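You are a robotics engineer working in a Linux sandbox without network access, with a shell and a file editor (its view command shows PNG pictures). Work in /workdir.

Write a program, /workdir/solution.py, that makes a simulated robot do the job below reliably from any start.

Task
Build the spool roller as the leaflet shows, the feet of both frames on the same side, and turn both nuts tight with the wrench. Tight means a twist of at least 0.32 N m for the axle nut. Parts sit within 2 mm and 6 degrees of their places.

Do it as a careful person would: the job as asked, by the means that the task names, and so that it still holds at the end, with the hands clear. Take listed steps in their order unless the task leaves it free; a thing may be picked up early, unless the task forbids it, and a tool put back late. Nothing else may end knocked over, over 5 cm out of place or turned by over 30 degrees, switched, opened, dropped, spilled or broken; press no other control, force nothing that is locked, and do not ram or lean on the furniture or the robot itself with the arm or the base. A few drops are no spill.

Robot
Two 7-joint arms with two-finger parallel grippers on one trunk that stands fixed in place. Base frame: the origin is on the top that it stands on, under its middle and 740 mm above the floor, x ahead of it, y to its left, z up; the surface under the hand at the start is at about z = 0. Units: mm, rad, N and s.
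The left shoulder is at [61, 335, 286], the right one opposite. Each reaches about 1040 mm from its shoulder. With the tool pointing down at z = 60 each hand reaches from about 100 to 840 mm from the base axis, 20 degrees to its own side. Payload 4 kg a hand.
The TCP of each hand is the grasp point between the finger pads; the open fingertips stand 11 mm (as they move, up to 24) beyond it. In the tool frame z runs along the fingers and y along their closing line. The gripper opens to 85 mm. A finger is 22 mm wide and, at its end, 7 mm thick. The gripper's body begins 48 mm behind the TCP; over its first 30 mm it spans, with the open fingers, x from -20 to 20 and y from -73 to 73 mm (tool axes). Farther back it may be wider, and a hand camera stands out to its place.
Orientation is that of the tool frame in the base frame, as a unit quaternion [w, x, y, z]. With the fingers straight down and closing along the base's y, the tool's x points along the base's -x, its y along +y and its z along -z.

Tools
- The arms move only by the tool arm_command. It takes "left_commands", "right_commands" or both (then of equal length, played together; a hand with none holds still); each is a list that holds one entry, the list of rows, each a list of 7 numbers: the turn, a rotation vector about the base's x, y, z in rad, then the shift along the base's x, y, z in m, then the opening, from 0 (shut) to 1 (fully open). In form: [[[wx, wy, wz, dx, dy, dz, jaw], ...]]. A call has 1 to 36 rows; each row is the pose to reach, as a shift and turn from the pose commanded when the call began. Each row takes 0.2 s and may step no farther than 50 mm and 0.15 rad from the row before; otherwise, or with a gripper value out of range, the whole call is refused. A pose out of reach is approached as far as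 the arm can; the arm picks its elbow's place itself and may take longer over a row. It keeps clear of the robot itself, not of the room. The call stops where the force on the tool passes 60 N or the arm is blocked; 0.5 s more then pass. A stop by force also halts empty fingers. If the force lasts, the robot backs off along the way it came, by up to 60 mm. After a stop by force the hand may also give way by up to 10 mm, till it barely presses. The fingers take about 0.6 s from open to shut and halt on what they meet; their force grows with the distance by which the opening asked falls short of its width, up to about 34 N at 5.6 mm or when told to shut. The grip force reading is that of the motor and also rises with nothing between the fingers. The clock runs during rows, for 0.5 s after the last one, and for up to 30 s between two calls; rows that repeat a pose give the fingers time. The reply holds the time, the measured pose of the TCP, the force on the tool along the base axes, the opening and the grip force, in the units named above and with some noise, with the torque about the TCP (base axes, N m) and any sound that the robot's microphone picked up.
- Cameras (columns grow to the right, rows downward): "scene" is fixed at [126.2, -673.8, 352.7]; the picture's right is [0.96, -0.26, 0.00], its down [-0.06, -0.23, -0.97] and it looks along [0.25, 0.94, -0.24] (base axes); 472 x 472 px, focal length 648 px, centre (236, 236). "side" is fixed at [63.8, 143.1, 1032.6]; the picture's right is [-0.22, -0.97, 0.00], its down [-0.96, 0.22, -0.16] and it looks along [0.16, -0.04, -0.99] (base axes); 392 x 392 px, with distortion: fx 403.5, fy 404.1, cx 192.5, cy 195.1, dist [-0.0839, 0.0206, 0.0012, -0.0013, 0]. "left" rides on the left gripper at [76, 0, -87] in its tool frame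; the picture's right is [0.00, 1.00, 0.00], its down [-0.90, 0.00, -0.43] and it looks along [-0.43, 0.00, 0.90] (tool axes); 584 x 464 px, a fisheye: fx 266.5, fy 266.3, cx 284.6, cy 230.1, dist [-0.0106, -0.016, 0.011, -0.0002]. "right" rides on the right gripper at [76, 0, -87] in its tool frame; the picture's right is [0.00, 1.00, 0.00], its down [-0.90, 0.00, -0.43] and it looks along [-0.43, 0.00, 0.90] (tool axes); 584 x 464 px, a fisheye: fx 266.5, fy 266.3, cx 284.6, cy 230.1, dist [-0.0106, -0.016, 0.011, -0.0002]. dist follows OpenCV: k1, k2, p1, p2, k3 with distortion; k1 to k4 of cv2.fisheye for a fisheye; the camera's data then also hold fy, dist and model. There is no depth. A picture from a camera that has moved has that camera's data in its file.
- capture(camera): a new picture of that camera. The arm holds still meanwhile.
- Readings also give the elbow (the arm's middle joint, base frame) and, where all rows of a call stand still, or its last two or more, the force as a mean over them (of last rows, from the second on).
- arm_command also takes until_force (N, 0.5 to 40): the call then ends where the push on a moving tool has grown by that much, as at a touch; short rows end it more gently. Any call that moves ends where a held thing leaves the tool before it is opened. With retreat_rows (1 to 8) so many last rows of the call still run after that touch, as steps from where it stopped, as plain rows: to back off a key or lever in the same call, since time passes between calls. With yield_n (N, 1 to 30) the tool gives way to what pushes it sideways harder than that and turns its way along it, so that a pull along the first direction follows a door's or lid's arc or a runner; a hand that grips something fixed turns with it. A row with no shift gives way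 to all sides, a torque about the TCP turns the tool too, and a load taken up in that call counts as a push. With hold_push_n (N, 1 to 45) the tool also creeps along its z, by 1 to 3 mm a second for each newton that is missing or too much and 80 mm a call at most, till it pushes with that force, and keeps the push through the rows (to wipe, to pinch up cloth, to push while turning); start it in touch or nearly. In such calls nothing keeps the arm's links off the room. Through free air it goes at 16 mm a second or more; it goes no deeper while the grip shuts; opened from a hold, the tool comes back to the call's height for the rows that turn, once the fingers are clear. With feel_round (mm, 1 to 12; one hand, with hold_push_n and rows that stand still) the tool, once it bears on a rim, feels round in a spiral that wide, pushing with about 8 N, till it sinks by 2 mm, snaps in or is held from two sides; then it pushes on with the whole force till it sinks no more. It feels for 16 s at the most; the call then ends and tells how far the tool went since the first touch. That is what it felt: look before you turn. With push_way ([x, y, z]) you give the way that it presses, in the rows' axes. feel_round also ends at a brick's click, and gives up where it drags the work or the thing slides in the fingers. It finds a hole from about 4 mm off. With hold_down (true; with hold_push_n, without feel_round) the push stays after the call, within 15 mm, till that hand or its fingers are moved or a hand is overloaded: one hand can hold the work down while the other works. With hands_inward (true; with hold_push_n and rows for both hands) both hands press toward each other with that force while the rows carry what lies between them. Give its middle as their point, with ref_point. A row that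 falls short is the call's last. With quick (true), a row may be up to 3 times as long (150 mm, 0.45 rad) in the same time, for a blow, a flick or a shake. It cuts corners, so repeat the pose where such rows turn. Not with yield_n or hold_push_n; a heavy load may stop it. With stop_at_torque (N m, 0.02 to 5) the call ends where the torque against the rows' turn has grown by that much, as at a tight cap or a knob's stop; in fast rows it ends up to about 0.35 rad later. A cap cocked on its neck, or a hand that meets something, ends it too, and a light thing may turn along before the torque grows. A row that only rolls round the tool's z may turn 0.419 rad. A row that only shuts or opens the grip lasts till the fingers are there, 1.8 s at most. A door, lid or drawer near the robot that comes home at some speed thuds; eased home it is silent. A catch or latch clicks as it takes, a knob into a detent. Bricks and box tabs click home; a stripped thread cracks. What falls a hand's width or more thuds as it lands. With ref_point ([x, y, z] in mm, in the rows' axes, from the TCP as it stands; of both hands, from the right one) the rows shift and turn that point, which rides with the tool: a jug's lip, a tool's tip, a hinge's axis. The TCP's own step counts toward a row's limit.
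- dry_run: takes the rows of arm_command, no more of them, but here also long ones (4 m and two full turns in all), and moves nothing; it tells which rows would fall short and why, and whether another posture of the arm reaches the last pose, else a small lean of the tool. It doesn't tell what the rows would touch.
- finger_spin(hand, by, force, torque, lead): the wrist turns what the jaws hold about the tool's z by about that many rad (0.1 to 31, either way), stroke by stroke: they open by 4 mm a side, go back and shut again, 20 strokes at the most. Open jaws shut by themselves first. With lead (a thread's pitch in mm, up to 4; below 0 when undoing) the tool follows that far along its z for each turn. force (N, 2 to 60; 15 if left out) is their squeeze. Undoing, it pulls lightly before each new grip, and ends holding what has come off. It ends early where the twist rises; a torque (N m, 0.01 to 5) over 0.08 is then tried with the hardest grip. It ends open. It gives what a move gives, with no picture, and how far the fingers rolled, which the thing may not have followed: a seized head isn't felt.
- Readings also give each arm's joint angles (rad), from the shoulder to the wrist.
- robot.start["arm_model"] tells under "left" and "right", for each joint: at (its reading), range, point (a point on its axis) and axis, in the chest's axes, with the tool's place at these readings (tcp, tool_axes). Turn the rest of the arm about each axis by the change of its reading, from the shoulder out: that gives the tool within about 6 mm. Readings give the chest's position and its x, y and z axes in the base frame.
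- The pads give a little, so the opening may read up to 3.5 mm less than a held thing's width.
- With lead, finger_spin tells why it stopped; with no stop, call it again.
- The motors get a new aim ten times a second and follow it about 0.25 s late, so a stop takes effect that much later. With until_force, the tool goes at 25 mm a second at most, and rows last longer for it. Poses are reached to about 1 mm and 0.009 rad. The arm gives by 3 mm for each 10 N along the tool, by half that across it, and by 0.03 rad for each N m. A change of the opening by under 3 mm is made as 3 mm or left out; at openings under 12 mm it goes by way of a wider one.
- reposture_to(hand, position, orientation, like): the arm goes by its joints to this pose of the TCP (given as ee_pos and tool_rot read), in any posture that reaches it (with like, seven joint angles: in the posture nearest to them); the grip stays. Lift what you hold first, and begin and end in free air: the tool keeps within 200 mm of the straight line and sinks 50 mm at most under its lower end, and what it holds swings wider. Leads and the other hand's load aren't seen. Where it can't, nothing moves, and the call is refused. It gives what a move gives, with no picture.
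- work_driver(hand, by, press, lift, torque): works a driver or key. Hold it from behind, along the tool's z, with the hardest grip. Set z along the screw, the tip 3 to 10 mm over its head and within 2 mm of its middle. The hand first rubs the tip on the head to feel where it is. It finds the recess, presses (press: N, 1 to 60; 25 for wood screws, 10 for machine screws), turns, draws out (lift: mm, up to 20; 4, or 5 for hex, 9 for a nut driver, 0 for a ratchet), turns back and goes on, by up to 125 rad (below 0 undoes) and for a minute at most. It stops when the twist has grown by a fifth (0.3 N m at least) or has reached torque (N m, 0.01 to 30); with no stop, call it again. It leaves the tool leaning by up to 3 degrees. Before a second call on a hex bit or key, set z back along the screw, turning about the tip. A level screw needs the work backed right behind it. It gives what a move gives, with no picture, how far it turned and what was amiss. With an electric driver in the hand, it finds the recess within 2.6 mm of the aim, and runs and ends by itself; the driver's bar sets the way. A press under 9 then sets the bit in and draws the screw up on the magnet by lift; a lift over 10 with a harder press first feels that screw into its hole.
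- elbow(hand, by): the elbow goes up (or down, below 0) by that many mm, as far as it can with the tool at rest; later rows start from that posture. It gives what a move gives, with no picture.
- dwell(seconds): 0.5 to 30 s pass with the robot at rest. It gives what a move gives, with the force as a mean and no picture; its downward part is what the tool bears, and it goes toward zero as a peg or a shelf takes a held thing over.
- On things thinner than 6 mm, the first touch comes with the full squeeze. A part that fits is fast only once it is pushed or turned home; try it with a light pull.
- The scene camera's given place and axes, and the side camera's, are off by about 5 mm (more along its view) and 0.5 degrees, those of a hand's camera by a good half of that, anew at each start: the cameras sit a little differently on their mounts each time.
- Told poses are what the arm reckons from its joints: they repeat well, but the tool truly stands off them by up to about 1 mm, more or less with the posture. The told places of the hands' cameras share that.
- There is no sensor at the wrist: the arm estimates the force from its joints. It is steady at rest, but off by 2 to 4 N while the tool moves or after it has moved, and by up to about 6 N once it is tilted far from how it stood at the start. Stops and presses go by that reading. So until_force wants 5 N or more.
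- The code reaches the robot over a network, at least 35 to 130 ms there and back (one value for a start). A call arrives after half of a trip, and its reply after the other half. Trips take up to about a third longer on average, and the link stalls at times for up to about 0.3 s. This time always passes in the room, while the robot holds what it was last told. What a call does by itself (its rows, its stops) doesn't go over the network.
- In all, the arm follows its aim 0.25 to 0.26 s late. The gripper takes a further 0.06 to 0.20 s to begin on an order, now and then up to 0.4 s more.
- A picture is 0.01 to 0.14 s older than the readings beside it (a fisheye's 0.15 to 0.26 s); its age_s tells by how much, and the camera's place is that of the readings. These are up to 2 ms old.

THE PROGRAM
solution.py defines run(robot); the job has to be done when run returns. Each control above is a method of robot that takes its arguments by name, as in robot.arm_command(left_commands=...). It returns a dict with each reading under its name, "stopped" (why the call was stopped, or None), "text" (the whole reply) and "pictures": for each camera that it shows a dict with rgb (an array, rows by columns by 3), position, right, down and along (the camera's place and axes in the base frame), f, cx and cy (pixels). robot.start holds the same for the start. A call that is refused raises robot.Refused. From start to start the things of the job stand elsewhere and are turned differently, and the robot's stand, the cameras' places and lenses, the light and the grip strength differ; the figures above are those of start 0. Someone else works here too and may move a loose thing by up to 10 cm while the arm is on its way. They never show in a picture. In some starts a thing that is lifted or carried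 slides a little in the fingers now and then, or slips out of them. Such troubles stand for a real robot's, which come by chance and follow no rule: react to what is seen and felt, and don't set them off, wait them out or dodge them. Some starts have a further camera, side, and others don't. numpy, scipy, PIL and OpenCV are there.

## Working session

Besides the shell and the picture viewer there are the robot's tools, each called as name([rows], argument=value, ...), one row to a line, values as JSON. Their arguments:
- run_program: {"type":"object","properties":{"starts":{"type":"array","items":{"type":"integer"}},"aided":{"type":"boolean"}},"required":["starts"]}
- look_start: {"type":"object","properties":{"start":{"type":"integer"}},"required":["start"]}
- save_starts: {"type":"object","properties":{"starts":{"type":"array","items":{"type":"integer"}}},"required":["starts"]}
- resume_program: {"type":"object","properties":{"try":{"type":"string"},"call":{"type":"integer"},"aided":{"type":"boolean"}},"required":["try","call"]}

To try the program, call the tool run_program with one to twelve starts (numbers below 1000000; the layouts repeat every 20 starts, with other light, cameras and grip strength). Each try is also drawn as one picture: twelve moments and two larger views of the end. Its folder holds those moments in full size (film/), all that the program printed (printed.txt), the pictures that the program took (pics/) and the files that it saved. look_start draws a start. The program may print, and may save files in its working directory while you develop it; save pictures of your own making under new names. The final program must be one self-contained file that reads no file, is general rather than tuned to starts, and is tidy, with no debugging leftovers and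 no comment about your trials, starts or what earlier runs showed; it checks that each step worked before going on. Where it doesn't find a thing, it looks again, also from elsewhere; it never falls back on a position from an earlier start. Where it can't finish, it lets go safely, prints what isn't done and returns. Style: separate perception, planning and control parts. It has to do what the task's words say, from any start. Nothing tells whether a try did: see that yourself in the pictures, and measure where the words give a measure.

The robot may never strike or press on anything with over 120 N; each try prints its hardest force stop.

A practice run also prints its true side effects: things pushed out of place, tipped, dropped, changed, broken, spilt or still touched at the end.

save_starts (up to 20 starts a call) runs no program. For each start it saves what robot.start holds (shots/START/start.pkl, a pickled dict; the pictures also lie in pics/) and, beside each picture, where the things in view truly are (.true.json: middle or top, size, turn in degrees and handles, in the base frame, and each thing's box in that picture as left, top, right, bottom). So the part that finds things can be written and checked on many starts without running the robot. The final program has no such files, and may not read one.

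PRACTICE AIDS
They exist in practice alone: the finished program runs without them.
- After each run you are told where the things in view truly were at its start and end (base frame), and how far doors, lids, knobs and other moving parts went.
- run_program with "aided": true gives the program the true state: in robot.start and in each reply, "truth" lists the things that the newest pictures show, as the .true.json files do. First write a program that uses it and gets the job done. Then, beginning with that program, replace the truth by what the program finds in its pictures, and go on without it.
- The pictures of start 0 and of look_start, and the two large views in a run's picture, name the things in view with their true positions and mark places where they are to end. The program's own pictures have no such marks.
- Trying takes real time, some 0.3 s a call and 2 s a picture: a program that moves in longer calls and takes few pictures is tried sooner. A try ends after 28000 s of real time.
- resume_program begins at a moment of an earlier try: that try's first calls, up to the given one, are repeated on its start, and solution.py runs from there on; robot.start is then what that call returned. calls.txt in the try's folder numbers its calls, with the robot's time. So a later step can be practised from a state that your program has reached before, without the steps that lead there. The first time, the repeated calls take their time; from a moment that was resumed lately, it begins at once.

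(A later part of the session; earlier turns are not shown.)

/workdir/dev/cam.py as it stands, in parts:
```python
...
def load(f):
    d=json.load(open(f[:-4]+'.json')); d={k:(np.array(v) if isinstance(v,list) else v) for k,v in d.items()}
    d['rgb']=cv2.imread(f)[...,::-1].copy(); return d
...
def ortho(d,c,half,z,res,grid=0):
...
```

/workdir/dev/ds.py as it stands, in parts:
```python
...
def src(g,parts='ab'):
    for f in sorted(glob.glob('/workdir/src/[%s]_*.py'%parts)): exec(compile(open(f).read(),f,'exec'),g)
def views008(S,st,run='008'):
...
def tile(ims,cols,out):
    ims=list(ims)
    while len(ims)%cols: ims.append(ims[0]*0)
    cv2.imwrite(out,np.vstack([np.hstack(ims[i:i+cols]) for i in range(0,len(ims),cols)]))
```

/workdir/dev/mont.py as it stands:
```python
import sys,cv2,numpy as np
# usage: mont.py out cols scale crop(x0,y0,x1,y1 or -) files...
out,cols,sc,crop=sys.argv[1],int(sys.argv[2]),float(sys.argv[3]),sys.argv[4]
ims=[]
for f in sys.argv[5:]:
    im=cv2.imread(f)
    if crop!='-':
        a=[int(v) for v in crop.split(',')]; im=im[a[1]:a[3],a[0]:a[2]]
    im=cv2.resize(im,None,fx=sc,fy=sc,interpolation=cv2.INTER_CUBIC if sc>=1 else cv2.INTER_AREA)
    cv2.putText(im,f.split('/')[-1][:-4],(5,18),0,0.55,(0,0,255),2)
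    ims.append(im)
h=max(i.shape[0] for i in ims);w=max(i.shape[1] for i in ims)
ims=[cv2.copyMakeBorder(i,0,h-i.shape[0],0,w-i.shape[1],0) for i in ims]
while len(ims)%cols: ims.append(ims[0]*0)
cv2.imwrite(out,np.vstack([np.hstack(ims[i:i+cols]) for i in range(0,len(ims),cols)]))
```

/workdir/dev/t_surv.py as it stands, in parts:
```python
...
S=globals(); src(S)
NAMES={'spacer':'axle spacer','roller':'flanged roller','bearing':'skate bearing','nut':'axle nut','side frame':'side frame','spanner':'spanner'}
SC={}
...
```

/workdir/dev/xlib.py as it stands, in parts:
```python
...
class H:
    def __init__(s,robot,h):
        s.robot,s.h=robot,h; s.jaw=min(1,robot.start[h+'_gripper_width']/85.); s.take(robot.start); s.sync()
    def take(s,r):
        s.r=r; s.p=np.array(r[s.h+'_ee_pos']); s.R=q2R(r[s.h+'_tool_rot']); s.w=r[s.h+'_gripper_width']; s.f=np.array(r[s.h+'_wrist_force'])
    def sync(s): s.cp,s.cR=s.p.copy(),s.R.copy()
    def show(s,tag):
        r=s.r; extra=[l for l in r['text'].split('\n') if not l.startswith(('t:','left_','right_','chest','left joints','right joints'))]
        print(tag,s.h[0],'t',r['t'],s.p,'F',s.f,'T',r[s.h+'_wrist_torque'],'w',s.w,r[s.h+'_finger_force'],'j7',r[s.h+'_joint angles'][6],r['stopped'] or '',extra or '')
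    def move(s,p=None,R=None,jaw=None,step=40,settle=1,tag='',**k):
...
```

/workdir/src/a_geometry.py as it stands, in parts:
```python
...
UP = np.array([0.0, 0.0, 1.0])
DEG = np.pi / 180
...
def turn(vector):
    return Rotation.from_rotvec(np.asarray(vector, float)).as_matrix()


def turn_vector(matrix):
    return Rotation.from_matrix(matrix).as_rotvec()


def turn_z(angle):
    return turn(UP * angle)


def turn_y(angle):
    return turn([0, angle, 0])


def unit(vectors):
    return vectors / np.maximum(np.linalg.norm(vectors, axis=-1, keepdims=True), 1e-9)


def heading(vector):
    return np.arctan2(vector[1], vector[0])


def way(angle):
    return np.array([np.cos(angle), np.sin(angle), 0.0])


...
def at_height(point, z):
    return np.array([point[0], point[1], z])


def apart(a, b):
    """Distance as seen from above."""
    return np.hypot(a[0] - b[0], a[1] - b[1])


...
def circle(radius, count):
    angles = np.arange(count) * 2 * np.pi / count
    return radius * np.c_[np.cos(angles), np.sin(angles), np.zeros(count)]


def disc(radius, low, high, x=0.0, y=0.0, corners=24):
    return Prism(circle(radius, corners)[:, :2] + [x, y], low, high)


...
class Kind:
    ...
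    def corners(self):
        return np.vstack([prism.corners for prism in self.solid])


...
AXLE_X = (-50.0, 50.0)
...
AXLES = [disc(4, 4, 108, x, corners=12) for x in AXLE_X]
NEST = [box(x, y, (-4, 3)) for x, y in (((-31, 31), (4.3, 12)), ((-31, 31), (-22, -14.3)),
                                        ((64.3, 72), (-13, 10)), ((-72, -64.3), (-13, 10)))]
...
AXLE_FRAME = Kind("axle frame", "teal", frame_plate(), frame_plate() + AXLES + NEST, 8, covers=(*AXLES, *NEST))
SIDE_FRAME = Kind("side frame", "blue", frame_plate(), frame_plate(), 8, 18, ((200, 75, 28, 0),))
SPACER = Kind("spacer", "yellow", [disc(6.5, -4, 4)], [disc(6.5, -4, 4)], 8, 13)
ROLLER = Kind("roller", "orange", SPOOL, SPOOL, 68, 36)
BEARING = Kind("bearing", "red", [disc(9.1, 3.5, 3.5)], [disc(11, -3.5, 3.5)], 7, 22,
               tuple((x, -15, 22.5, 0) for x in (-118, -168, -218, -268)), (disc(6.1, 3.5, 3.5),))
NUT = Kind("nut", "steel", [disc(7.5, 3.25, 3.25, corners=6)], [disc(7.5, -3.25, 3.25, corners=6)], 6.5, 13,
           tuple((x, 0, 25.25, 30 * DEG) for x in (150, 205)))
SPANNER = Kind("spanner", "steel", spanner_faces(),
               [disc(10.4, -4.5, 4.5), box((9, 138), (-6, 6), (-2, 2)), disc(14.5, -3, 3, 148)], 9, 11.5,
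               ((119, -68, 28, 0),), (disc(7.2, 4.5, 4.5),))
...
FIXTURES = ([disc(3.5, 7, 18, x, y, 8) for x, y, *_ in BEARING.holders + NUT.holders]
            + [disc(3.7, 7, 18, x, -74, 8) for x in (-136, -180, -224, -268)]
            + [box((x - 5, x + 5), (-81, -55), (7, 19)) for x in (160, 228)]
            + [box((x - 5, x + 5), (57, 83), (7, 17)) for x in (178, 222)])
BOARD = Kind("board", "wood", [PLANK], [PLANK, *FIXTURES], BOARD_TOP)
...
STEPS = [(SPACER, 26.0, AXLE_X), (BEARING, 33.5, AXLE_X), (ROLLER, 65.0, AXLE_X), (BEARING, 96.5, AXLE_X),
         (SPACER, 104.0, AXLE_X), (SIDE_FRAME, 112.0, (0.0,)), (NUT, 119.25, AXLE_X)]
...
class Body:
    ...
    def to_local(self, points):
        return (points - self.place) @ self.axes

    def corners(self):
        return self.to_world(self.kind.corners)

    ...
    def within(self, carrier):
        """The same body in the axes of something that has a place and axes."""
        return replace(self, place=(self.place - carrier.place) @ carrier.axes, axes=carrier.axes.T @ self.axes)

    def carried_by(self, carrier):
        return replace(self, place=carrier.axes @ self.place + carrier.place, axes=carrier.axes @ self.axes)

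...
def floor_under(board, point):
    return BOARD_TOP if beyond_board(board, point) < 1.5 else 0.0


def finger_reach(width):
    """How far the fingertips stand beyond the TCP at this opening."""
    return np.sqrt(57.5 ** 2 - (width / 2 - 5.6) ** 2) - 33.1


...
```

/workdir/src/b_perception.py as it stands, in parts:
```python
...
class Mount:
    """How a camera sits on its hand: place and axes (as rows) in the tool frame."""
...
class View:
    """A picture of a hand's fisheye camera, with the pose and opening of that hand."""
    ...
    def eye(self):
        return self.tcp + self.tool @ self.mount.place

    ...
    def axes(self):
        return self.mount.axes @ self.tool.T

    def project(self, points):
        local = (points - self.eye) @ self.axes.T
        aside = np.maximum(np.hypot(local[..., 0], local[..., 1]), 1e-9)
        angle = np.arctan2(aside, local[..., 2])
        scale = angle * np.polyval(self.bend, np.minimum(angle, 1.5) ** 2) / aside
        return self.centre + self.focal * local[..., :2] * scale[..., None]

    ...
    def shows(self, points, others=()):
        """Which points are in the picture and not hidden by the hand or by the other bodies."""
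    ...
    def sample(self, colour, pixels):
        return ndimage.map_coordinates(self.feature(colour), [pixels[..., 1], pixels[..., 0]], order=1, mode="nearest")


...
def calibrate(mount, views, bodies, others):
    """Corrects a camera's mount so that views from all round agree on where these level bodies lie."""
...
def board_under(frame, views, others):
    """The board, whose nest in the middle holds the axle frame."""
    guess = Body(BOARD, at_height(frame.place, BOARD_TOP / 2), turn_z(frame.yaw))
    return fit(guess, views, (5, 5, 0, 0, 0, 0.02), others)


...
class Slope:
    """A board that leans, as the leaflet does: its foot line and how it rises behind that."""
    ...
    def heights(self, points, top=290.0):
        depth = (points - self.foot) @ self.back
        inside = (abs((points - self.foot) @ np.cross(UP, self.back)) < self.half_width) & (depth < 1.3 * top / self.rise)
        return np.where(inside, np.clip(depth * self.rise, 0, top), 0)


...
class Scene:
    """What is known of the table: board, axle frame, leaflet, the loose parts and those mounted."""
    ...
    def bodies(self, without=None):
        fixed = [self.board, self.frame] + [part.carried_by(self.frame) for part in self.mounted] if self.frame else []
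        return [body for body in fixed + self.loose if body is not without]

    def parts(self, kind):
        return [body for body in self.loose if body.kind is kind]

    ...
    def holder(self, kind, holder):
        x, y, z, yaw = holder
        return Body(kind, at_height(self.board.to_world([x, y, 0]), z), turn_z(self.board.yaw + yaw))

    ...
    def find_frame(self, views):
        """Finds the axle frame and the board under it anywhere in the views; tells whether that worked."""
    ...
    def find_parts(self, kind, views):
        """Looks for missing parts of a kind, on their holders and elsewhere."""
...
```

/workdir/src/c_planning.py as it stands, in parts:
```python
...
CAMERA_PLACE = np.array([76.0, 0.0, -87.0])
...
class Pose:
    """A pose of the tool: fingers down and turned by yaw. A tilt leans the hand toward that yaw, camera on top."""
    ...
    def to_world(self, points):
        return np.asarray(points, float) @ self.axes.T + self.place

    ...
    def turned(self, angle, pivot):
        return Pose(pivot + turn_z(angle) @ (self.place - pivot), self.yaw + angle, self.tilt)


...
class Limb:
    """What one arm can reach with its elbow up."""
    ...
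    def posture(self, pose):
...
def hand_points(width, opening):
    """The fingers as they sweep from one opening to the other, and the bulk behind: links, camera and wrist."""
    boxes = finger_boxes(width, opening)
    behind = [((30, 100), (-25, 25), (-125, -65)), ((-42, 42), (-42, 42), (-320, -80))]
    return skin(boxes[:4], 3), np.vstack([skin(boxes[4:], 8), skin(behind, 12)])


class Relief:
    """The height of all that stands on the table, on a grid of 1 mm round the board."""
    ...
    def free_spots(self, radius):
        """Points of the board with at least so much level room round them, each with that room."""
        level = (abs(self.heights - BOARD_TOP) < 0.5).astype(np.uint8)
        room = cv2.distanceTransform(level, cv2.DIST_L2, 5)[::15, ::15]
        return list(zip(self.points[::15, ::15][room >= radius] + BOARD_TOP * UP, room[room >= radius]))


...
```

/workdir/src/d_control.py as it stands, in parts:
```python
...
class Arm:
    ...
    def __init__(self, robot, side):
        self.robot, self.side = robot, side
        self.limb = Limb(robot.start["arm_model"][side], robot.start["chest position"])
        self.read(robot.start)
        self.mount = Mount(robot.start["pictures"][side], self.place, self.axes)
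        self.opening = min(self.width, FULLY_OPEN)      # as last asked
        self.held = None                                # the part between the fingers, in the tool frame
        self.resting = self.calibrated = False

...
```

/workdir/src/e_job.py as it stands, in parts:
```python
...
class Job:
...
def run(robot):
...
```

```bash
cd /workdir && cat > dev/mock.py <<'E'
"""kinematic mock with flat rendering, for logic tests"""
from ds import *
import time,traceback
S=globals(); src(S,'a-e')
KN={'axle spacer':SPACER,'flanged roller':ROLLER}
COL={'board':(205,170,120),'axle frame':(60,190,180),'side frame':(60,90,220),'spacer':(225,205,50),'roller':(240,130,30),'bearing':(140,140,145),'nut':(150,150,158),'spanner':(150,150,158)}
def layout(s,rng):
    th={}
    for f in glob.glob(f'/workdir/shots/{s}/pics/*.true.json'):
        for t in json.load(open(f))['things']: th[(t['name'],tuple(t.get('centre',[0])))]=t
    if s<12 and os.path.exists(f'/workdir/runs/008_start{100+s}/truth.pkl'):
        for t in views008(S,100+s)[2]:
            if not any(k[0]==t['name'] and apart(k[1],t['centre'])<5 for k in th): th[(t['name'],tuple(t['centre']))]=t
    T=list(th.values()); af=[t for t in T if t['name']=='axle frame'][0]; yaw=af['yaw']*DEG
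    c=np.array(af['centre'])+turn_z(yaw)@[0,9,0]; sc=Scene()
    sc.board=Body(BOARD,at_height(c,7),turn_z(yaw)); sc.frame=Body(AXLE_FRAME,at_height(c,18),turn_z(yaw))
    for k in (BEARING,NUT,SIDE_FRAME,SPANNER): sc.loose+=[sc.holder(k,h) for h in k.holders]
    for t in T:
        if t['name'] in KN:
            k=KN[t['name']]; p=np.array(t['centre']); A=np.eye(3)
            if abs(t['tilt']-90)<45:
                A=turn_z((t['yaw']+(90 if k is SPACER else 0))*DEG)@turn_y(t['tilt']*DEG)
                if k is SPACER: p[2]=6.5 if p[2]<10 else 20.5
            sc.loose.append(Body(k,p,A))
    while len(sc.parts(SPACER))<4: sc.loose.append(Body(SPACER,at_height(sc.board.to_world([-307,88,0]),4),np.eye(3)))
    lf=[t for t in T if 'leaflet' in t['name']]
    if lf: a=lf[0]['yaw']*DEG; back=way(a+np.pi/2); sc.leaflet=Slope(at_height(lf[0]['centre'],0)-back*(96.5-0),back,1.73,210)
    else: back=way(yaw+np.pi/2); sc.leaflet=Slope(at_height(c,0)+150*back,back,1.73,210)
    for r in sc.parts(ROLLER):
        if not r.upright:
            d=max((r.corners()-sc.leaflet.foot)@back-r.corners()[:,2]/1.73)
            if d>0: sc.leaflet.foot=sc.leaflet.foot+back*d
    return sc
class Mock:
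    class Refused(Exception): pass
    def __init__(s,n,seed=0,chaos=0):
        s.rng=np.random.default_rng(seed); s.sc=layout(n,s.rng); st=pickle.load(open(f'/workdir/shots/{n}/start.pkl','rb')); s.chaos=chaos
        s.t=0; s.calls=0; s.pics=0; s.H={}; s.on={0:[],1:[]}; s.tight={}; s.warned=set(); s.turned={}
        for h in('left','right'):
            R=Rotation.from_quat(np.roll(st[h+'_tool_rot'],-1)).as_matrix()
            s.H[h]=dict(p=np.array(st[h+'_ee_pos']),R=R,w=85.,held=None,limb=Limb(st['arm_model'][h],st['chest position']),tq=0.)
        s.pic={h:dict(st['pictures'][h]) for h in s.H}; s.start=dict(st); s.start.update(s.reply()); s.start['pictures']={h:s.shot(h,False) for h in s.H}
    def pose(s,h): d=s.H[h]; return Pose(d['p'],heading(d['R'][:,1])-np.pi/2,np.arctan2(d['R'][2,0],-d['R'][2,2]))
    def reply(s,stopped=None):
        r={'stopped':stopped,'t':round(s.t,1),'text':''}
        for h,d in s.H.items():
            j=(d['limb'].roll(s.pose(h))-np.pi)*(1 if h=='right' else -1)
            r.update({h+'_ee_pos':d['p']+s.rng.normal(0,.1,3),h+'_tool_rot':np.roll(Rotation.from_matrix(d['R']).as_quat(),1).round(3),h+'_gripper_width':d['w'],h+'_wrist_force':[0,0,0],h+'_wrist_torque':[0,0,d['tq']],h+'_joint angles':[0]*6+[j],h+'_finger_force':0})
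        return r
    def warn(s,m):
        if m[:14] not in s.warned: print('   !!',m,'t',round(s.t))
        s.warned.add(m[:14])
    def axle(s,p):
        for i,x in enumerate(AXLE_X):
            if apart(s.sc.frame.to_world([x,0,0]),p)<1.6: return i
    def stack(s,i,b):
        L=[o for o in s.on[i] if o is not b]; n=len(L); return STEPS[n][1]
    def rest_z(s,b):
        if b.kind is SIDE_FRAME and s.axle(b.to_world([50,0,0])) is not None: return 112
        i=s.axle(b.place)
        if b.kind is SPANNER and i is not None: return 120.5
        if i is not None and b.kind is NUT: return 127.25-1.25*s.turned.get(i,0)/6.283
        if i is not None: return s.stack(i,b)
        if b.kind is SPANNER and apart(b.place,s.sc.holder(SPANNER,SPANNER.holders[0]).place)<3: return 28
        if any(apart(s.sc.frame.to_world([x,0,0]),b.place)<9 for x in AXLE_X) and b.place[2]>120: return 126+b.kind.height/2
        if any(apart(s.sc.holder(b.kind,h).place,b.place)<2 for h in b.kind.holders): return b.kind.holders[0][2]
        return b.place[2]-b.corners()[:,2].min()+floor_under(s.sc.board,b.place)
    def drop(s,b,far=0):
        if far:
            R=Relief(s.sc,[],without=b); sp=[p for p,r in R.free_spots(20 if b.kind in(SPACER,NUT,BEARING) else 42) if apart(p,b.place)<far]
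            if not sp: return
            b.place=at_height(sp[s.rng.integers(len(sp))],50)
        if abs(b.axes[2,2])>0.75: b.axes=turn_z(b.yaw)
        i=s.axle(b.place); ax=[0,1] if b.kind is SIDE_FRAME and s.rest_z(b)==112 else [] if i is None or b.kind is SPANNER else [i]
        for k in ax:
            if b not in s.on[k]: s.on[k].append(b)
        if ax and b.kind is not SIDE_FRAME: b.place=at_height(s.sc.frame.to_world([AXLE_X[i],0,0]),b.place[2])
        b.place=at_height(b.place,max(b.place[2],125) if ax and b.kind is BEARING else s.rest_z(b))
    def arm_command(s,until_force=None,stop_at_torque=None,ref_point=None,**k):
        (key,(rows,)),=k.items(); h=key.split('_')[0]; d=s.H[h]; s.calls+=1; s.t+=.6
        if not 1<=len(rows)<=36: raise s.Refused('rows')
        p0,R0=d['p'].copy(),d['R'].copy(); last=np.zeros(6); ref=np.zeros(3) if ref_point is None else np.array(ref_point)
        for r in rows:
            r=np.array(r); dw=turn_vector(turn(r[:3])@turn(last[:3]).T); ds=np.linalg.norm(r[3:6]-last[3:6])*1000
            roll=np.linalg.norm(np.cross(unit(dw),d['R'][:,2]))<.02 and ds<.01
            if ds>50 or np.linalg.norm(dw)>(.419 if roll else .15) or not 0<=r[6]<=1: raise s.Refused(f'step {ds} {dw}')
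            last=r[:6]; s.t+=max(.2,ds/25 if until_force else 0); rho=d['limb'].roll(s.pose(h)); zb=d['p'][2]
            d['p']=p0+ref+r[3:6]*1000-turn(r[:3])@ref; d['R']=turn(r[:3])@R0; P=s.pose(h); q=d['limb'].posture(P)
            if not(245<q[0]<733) or not 10*DEG<q[3]<350*DEG or abs(q[3]-rho)>1: s.warn(f'reach {h} {q} {P}')
            w=r[6]*85; b=d['held']
            if b and w>d['w']: d['held']=None; s.drop(b[0]); b=None
            if not b and w<d['w']:
                for o in s.sc.loose:
                    c=(o.corners()-P.place)@P.axes; m=(abs(c[:,0])<11)&(c[:,2]<finger_reach(20))&(c[:,2]>-12)
                    l=(o.place-P.place)@P.axes
                    ok=abs(l[1])<8 and abs(l[0])<(30 if o.kind is SPANNER else 11) and c[:,2].min()<finger_reach(20)-2 and c[:,2].max()>0 and not(o.kind is not NUT and any(o in v for v in s.on.values()))
                    if ok:
                        ww={SPANNER:11.5,SIDE_FRAME:18}.get(o.kind,32 if o.kind is ROLLER and not o.upright and np.ptp(c[:,1])<45 else np.ptp(c[:,1]))
                        if w<ww: b=d['held']=(o,o.within(P)); b[1].place[1]=np.round(l[1]/5)*5*(o.kind is SIDE_FRAME); d['w']=ww; break
            if not b: d['w']=w
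            stop=None
            if b:
                o=b[0]; n=b[1].carried_by(P); o.place,o.axes=n.place,n.axes; i=s.axle(o.place)
                if o.kind is NUT and i is not None and o.place[2]<128:
                    s.turned[i]=s.turned.get(i,0)-dw[2]
                    if s.turned[i]>38: s.turned[i]=38; stop='torque'
                if o.kind is SPANNER and i is not None and o.place[2]<123:
                    s.tight[i]=max(s.tight.get(i,0),d['tq']); d['tq']=max(d['tq']-dw[2],0)
                else: d['tq']=0
                z=s.rest_z(o)
                if o.place[2]<z-.01 and d['p'][2]<zb-.01:
                    if until_force: d['p'][2]+=z-o.place[2]; o.place[2]=z; stop='force'
                    elif o.place[2]<z-3: s.warn(f'unguarded {o.kind.name}')
                if s.chaos and o.place[2]>140 and s.rng.random()<s.chaos*.01 and o.kind not in(SIDE_FRAME,SPANNER):
                    print('   ~ slip',o.kind.name); d['held']=None; d['w']=0; s.drop(o,130); return s.reply('slipped')
            else:
                e=P.to_world([-11*(P.tilt>.1),0,finger_reach(d['w'])]); i=s.axle(e)
                if i is not None and d['w']<12 and s.on[i]:
                    o=s.on[i][-1]; low=126 if d['w']<8 else s.stack(i,o)+o.kind.height/2
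                    if e[2]<low:
                        d['p'][2]+=low-e[2]; e[2]=low; stop='force'
                        if not until_force: s.warn('unguarded push')
                    o.place[2]=min(o.place[2],e[2]-o.kind.height/2)
            if P.place[2]<300:
                f,u=(s.pose(h).to_world(x[::3]) for x in hand_points(round(d['w']),round(d['w']))); pts=np.vstack([f,u])
                if (s.sc.leaflet.heights(pts,265)>pts[:,2]).any(): s.warn('hits leaflet/table')
                for o in s.sc.bodies():
                    if b and o is b[0] or (o.kind is not BOARD and apart(o.place,P.place)>250): continue
                    l=o.to_local(pts[pts[:,2]<127])
                    for pr in o.kind.solid:
                        if len(l) and (np.max(l@pr.normals.T-pr.offsets,axis=1)<-.7).any(): s.warn(f'hits {o.kind.name} {P}')
            if stop: return s.reply(stop)
        if s.chaos and not d['held'] and 110<d['p'][2]<130 and s.rng.random()<.05*s.chaos:
            o=min(s.sc.loose,key=lambda o:apart(o.place,d['p']))
            if not any(o in v for v in s.on.values()) and o.kind not in(SIDE_FRAME,SPANNER): print('   ~ moved',o.kind.name); s.drop(o,100)
        return s.reply()
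    def dwell(s,seconds): s.t+=seconds+.1; s.calls+=1; return s.reply()
    def shot(s,h,draw=True):
        d=s.H[h]; A=np.array([[0,1,0],[-.9033,0,-.429],[-.429,0,.9033]])@d['R'].T
        pic=dict(s.pic[h],position=d['p']+d['R']@CAMERA_PLACE,right=A[0],down=A[1],along=A[2])
        if not draw: return pic
        v=View(pic,d['p'],d['w'],Mount(pic,d['p'],d['R'])); im=np.full((464*2,584*2,3),(150,155,160),np.uint8); jobs=[]
        def add(b,pr,col,bias=0):
            o=pr.outline; n=np.maximum((np.linalg.norm(np.roll(o,-1,0)-o,axis=1)/15).astype(int),1)
            o=np.vstack([a+(c-a)*np.arange(k)[:,None]/k for a,c,k in zip(o,np.roll(o,-1,0),n)])
            W=b.to_world(np.vstack([np.c_[o,o[:,0]*0+z] for z in(pr.low,pr.high)]))
            if (unit(W-v.eye)@v.axes[2]).max()>.3: jobs.append((W[:,2].max()+bias,W,col))
        for b in s.sc.bodies():
            for pr in b.kind.solid if b.kind is not SPANNER else b.kind.seen:
                if pr in AXLES:
                    for z in range(4,108,4): add(b,disc(4,z,z+4,pr.outline[:,0].mean()),(130,130,135),-.1)
                elif b.kind is ROLLER and pr.high-pr.low>50:
                    add(b,pr,(225,120,28))
                else: add(b,pr,(60,60,60) if pr in NEST or pr in FIXTURES else COL[b.kind.name],-3*(pr in NEST))
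            if b.kind is BEARING: add(b,b.kind.seen[0],(150,45,50),.01); add(b,b.kind.holes[0],(140,140,145),.02)
            if b.kind is SPANNER: add(b,b.kind.holes[0],COL['board'],.02)
            if b.kind is SPACER and b.upright: add(b,disc(4.2,4,4),(110,95,30),.02)
        for pr in v.hand[0].kind.solid[:6]: add(v.hand[0],pr,(30,30,30),500)
        for _,W,col in sorted(jobs,key=lambda j:j[0]):
            cv2.fillConvexPoly(im,cv2.convexHull(np.round((v.project(W)*2+.5)*16).astype(np.int32)),col,cv2.LINE_8,4)
        pic['rgb']=cv2.resize(im,(584,464),interpolation=cv2.INTER_AREA); return pic
    def capture(s,camera): s.pics+=1; s.last=s.shot(camera); return {'pictures':{camera:s.last}}
if __name__=='__main__':
    chaos=float(os.environ.get('CHAOS',0))
    for n in [int(a) for a in sys.argv[1:]]:
        m=Mock(n%20,n,chaos); find_leaflet=lambda v,b:replace(m.sc.leaflet,half_width=255); t0=time.time(); print('== layout',n,flush=True)
        _pick=Job.pick; log=[]
        def pick(self,part,g): log.append(f'{g.arm.side[0]}:{part.kind.name[:4]}{"" if g.direct else "*"}'+(f'/{g.pose.tilt/DEG:.0f}' if g.pose.tilt else '')); _pick(self,part,g)
        Job.pick=pick
        try: run(m)
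        except Exception: traceback.print_exc()
        Job.pick=_pick
        if hasattr(m,'last'): cv2.imwrite('/workdir/pics/mock.png',m.last['rgb'][...,::-1])
        print('  ',' '.join(log)); print('   t %.0f calls %d pics %d cpu %.0f'%(m.t,m.calls,m.pics,time.time()-t0),[[round(b.place[2]) for b in v] for v in m.on.values()],m.tight,flush=True)
E
cd dev && timeout 550 python3 mock.py 17
```

```text
== layout 17
   !! reach left [550.83   1.35  -0.     6.19] Pose(place=array([501.9 , 376.4 , 307.33]), yaw=np.float64(-0.0019979993393257622), tilt=np.float64(-0.001997999339325726)) t 1
   !! reach left [571.1    1.45  -0.     6.19] Pose(place=array([501.9 , 376.4 , 340.05]), yaw=np.float64(-0.0019979993393257622), tilt=np.float64(-0.001997999339325726)) t 1
Trying again: no spacer was found.
   !! reach right [236.43   0.77   0.     1.17] Pose(place=array([ 175.52, -246.44,  164.25]), yaw=np.float64(-4.450500345776752), tilt=np.float64(-5.180907520386919e-05)) t 419
Trying again: the nut turns without end.
The spool roller is built and both nuts are tight.
   r:spac r:spac r:bear r:bear r:roll r:roll r:bear r:bear r:spac r:side r:nut r:nut r:span/-8
   t 775 calls 492 pics 82 cpu 46 [[26, 34, 65, 96, 104, 112, 120], [26, 34, 65, 96, 112, 122]] {0: np.float64(0.6400591054519004), 1: np.float64(0.6400124023968498)}
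```

```bash
cd /workdir && cat > dev/t2.py <<'E'
from ds import *
from cam import ortho
ims=[]
for s,c in ((17,(305,10)),(7,(255,60)),(18,(305,10)),(12,(305,60))):
    for h in('left','right'):
        d=load(f'/workdir/shots/{s}/pics/000_{h}.png'); ims.append(ortho(d,(c[0]-70,c[1]+210),(45,105),22,0.45))
tile(ims,2,'/workdir/pics/m1.png')
E
cd dev; python3 t2.py; ls ../runs/007_start17/pics | head -50 | tr '\n' ' '
```

```text
000_left.json 000_left.png 000_right.json 000_right.png 000_scene.json 000_scene.png 000_side.json 000_side.png 003_right.json 003_right.png 006_right.json 006_right.png 008_right.json 008_right.png 011_right.json 011_right.png 026_right.json 026_right.png 040_right.json 040_right.png 053_right.json 053_right.png 057_right.json 057_right.png 060_right.json 060_right.png 070_right.json 070_right.png 076_right.json 076_right.png 088_right.json 088_right.png 093_right.json 093_right.png 095_right.json 095_right.png 107_right.json 107_right.png 112_right.json 112_right.png 127_right.json 127_right.png 141_right.json 141_right.png 152_right.json 152_right.png 156_right.json 156_right.png 169_right.json 169_right.png 
```

View /workdir/pics/m1.png

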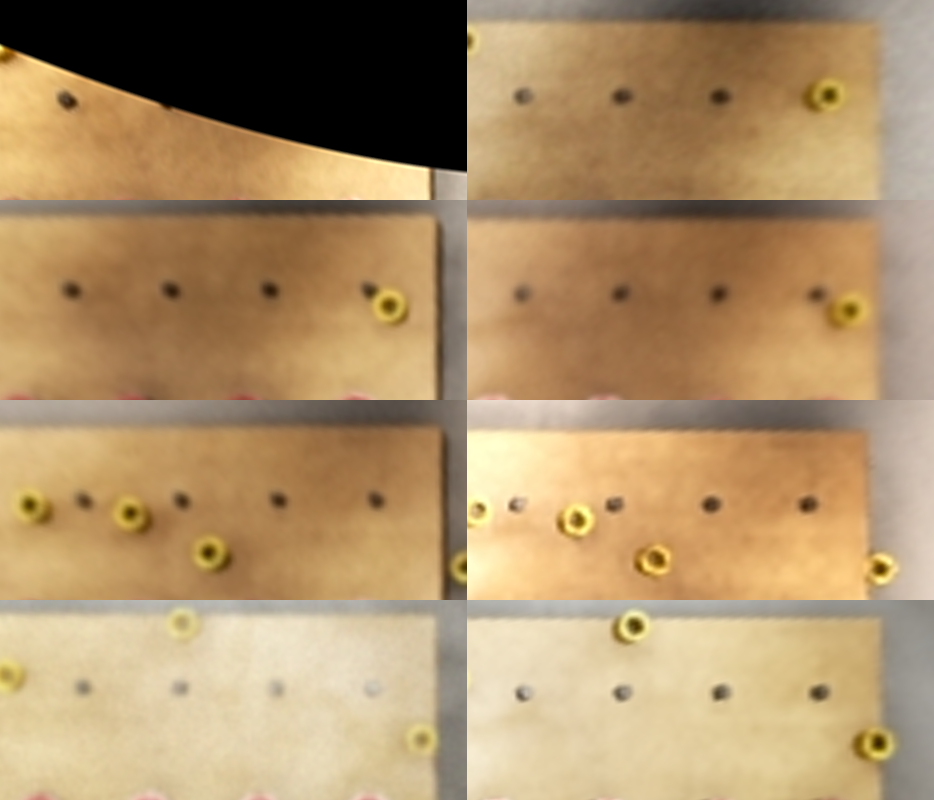

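```bash
cd /workdir && cat > dev/t3.py <<'E'
from ds import *
S=globals(); src(S)
for st in (100,101,102,103,104,105,107,108,109,110,111):
    m,V,tr=views008(S,st); sc=Scene(); assert sc.find_frame(V[:1])
    sc.frame,sc.board=calibrate(m,V[:8],[sc.frame,sc.board],[])
    for k in (ROLLER,SIDE_FRAME,BEARING,SPANNER,NUT,SPACER): sc.find_parts(k,V[1:4])
    def lev(kind,col,r):
        out=[]
        for b in sc.parts(kind):
            for v in V[1:]:
                P=b.place+circle(r,12)+UP*kind.height/2
                if b.upright and v.shows(P,sc.bodies(without=b)).all() and np.linalg.norm(v.eye-b.place)<300: out.append(np.median(v.sample(col,v.project(P))))
        return '%4.0f..%4.0f'%(min(out),max(out)) if out else '-'
    print(st,'spacer',lev(SPACER,'yellow',5.4),'bear-yellow',lev(BEARING,'yellow',5),'bear-red',lev(BEARING,'red',7.6),'spacer-red',lev(SPACER,'red',5.4),'roller-red',lev(ROLLER,'red',15),'roller-or',lev(ROLLER,'orange',15),'nut',lev(NUT,'not blue',5.5),[len(sc.parts(k)) for k in(ROLLER,BEARING,NUT,SPACER)])
E
cd dev; python3 t3.py; python3 mont.py ../pics/m1.png 4 0.75 - $(ls ../runs/007_start14/pics/*_right.png | tail -16)
```

```text
100 spacer   43..  89 bear-yellow  -56.. -31 bear-red   78.. 117 spacer-red  -45.. -14 roller-red  -16..  56 roller-or   59.. 121 nut    1..  10 [2, 4, 2, 4]
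101 spacer   24..  74 bear-yellow  -63.. -32 bear-red   71.. 112 spacer-red  -36..  -1 roller-red    3..  69 roller-or   41.. 123 nut    9..  31 [2, 4, 2, 4]
102 spacer   40..  90 bear-yellow  -55.. -24 bear-red   65.. 114 spacer-red  -48.. -19 roller-red   -9..  60 roller-or   30.. 124 nut   -1..  24 [2, 4, 2, 4]
103 spacer   39..  92 bear-yellow  -59.. -24 bear-red   63.. 121 spacer-red  -45.. -15 roller-red   -7..  27 roller-or   79.. 103 nut    7..  20 [2, 4, 2, 3]
104 spacer   24..  79 bear-yellow  -50.. -22 bear-red   75.. 108 spacer-red  -40..  -6 roller-red   -4..  54 roller-or   33.. 114 nut    4..  27 [2, 4, 2, 4]
105 spacer   53..  93 bear-yellow  -53.. -18 bear-red   62.. 114 spacer-red  -51.. -23 roller-red  -26..  66 roller-or   45.. 128 nut    6..  36 [2, 4, 2, 4]
107 spacer   56..  98 bear-yellow  -59.. -25 bear-red   95.. 120 spacer-red  -57.. -31 roller-red  -13..  59 roller-or   94.. 130 nut    2..  13 [2, 4, 2, 4]
108 spacer   46..  96 bear-yellow  -57.. -22 bear-red   80.. 120 spacer-red  -51.. -16 roller-red  -11..  63 roller-or   58.. 123 nut    3..  21 [2, 4, 2, 4]
109 spacer   37..  97 bear-yellow  -55.. -30 bear-red   77.. 116 spacer-red  -54.. -15 roller-red  -31..  62 roller-or   65.. 133 nut    9..  23 [2, 4, 2, 4]
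110 spacer   50..  96 bear-yellow  -50.. -27 bear-red   83.. 120 spacer-red  -50.. -21 roller-red  -13..  37 roller-or   66.. 107 nut    8..  24 [2, 4, 2, 4]
111 spacer   22..  83 bear-yellow  -54.. -10 bear-red   85.. 119 spacer-red  -39..  -1 roller-red    6..  68 roller-or   72.. 136 nut    7..  35 [2, 4, 2, 4]
```

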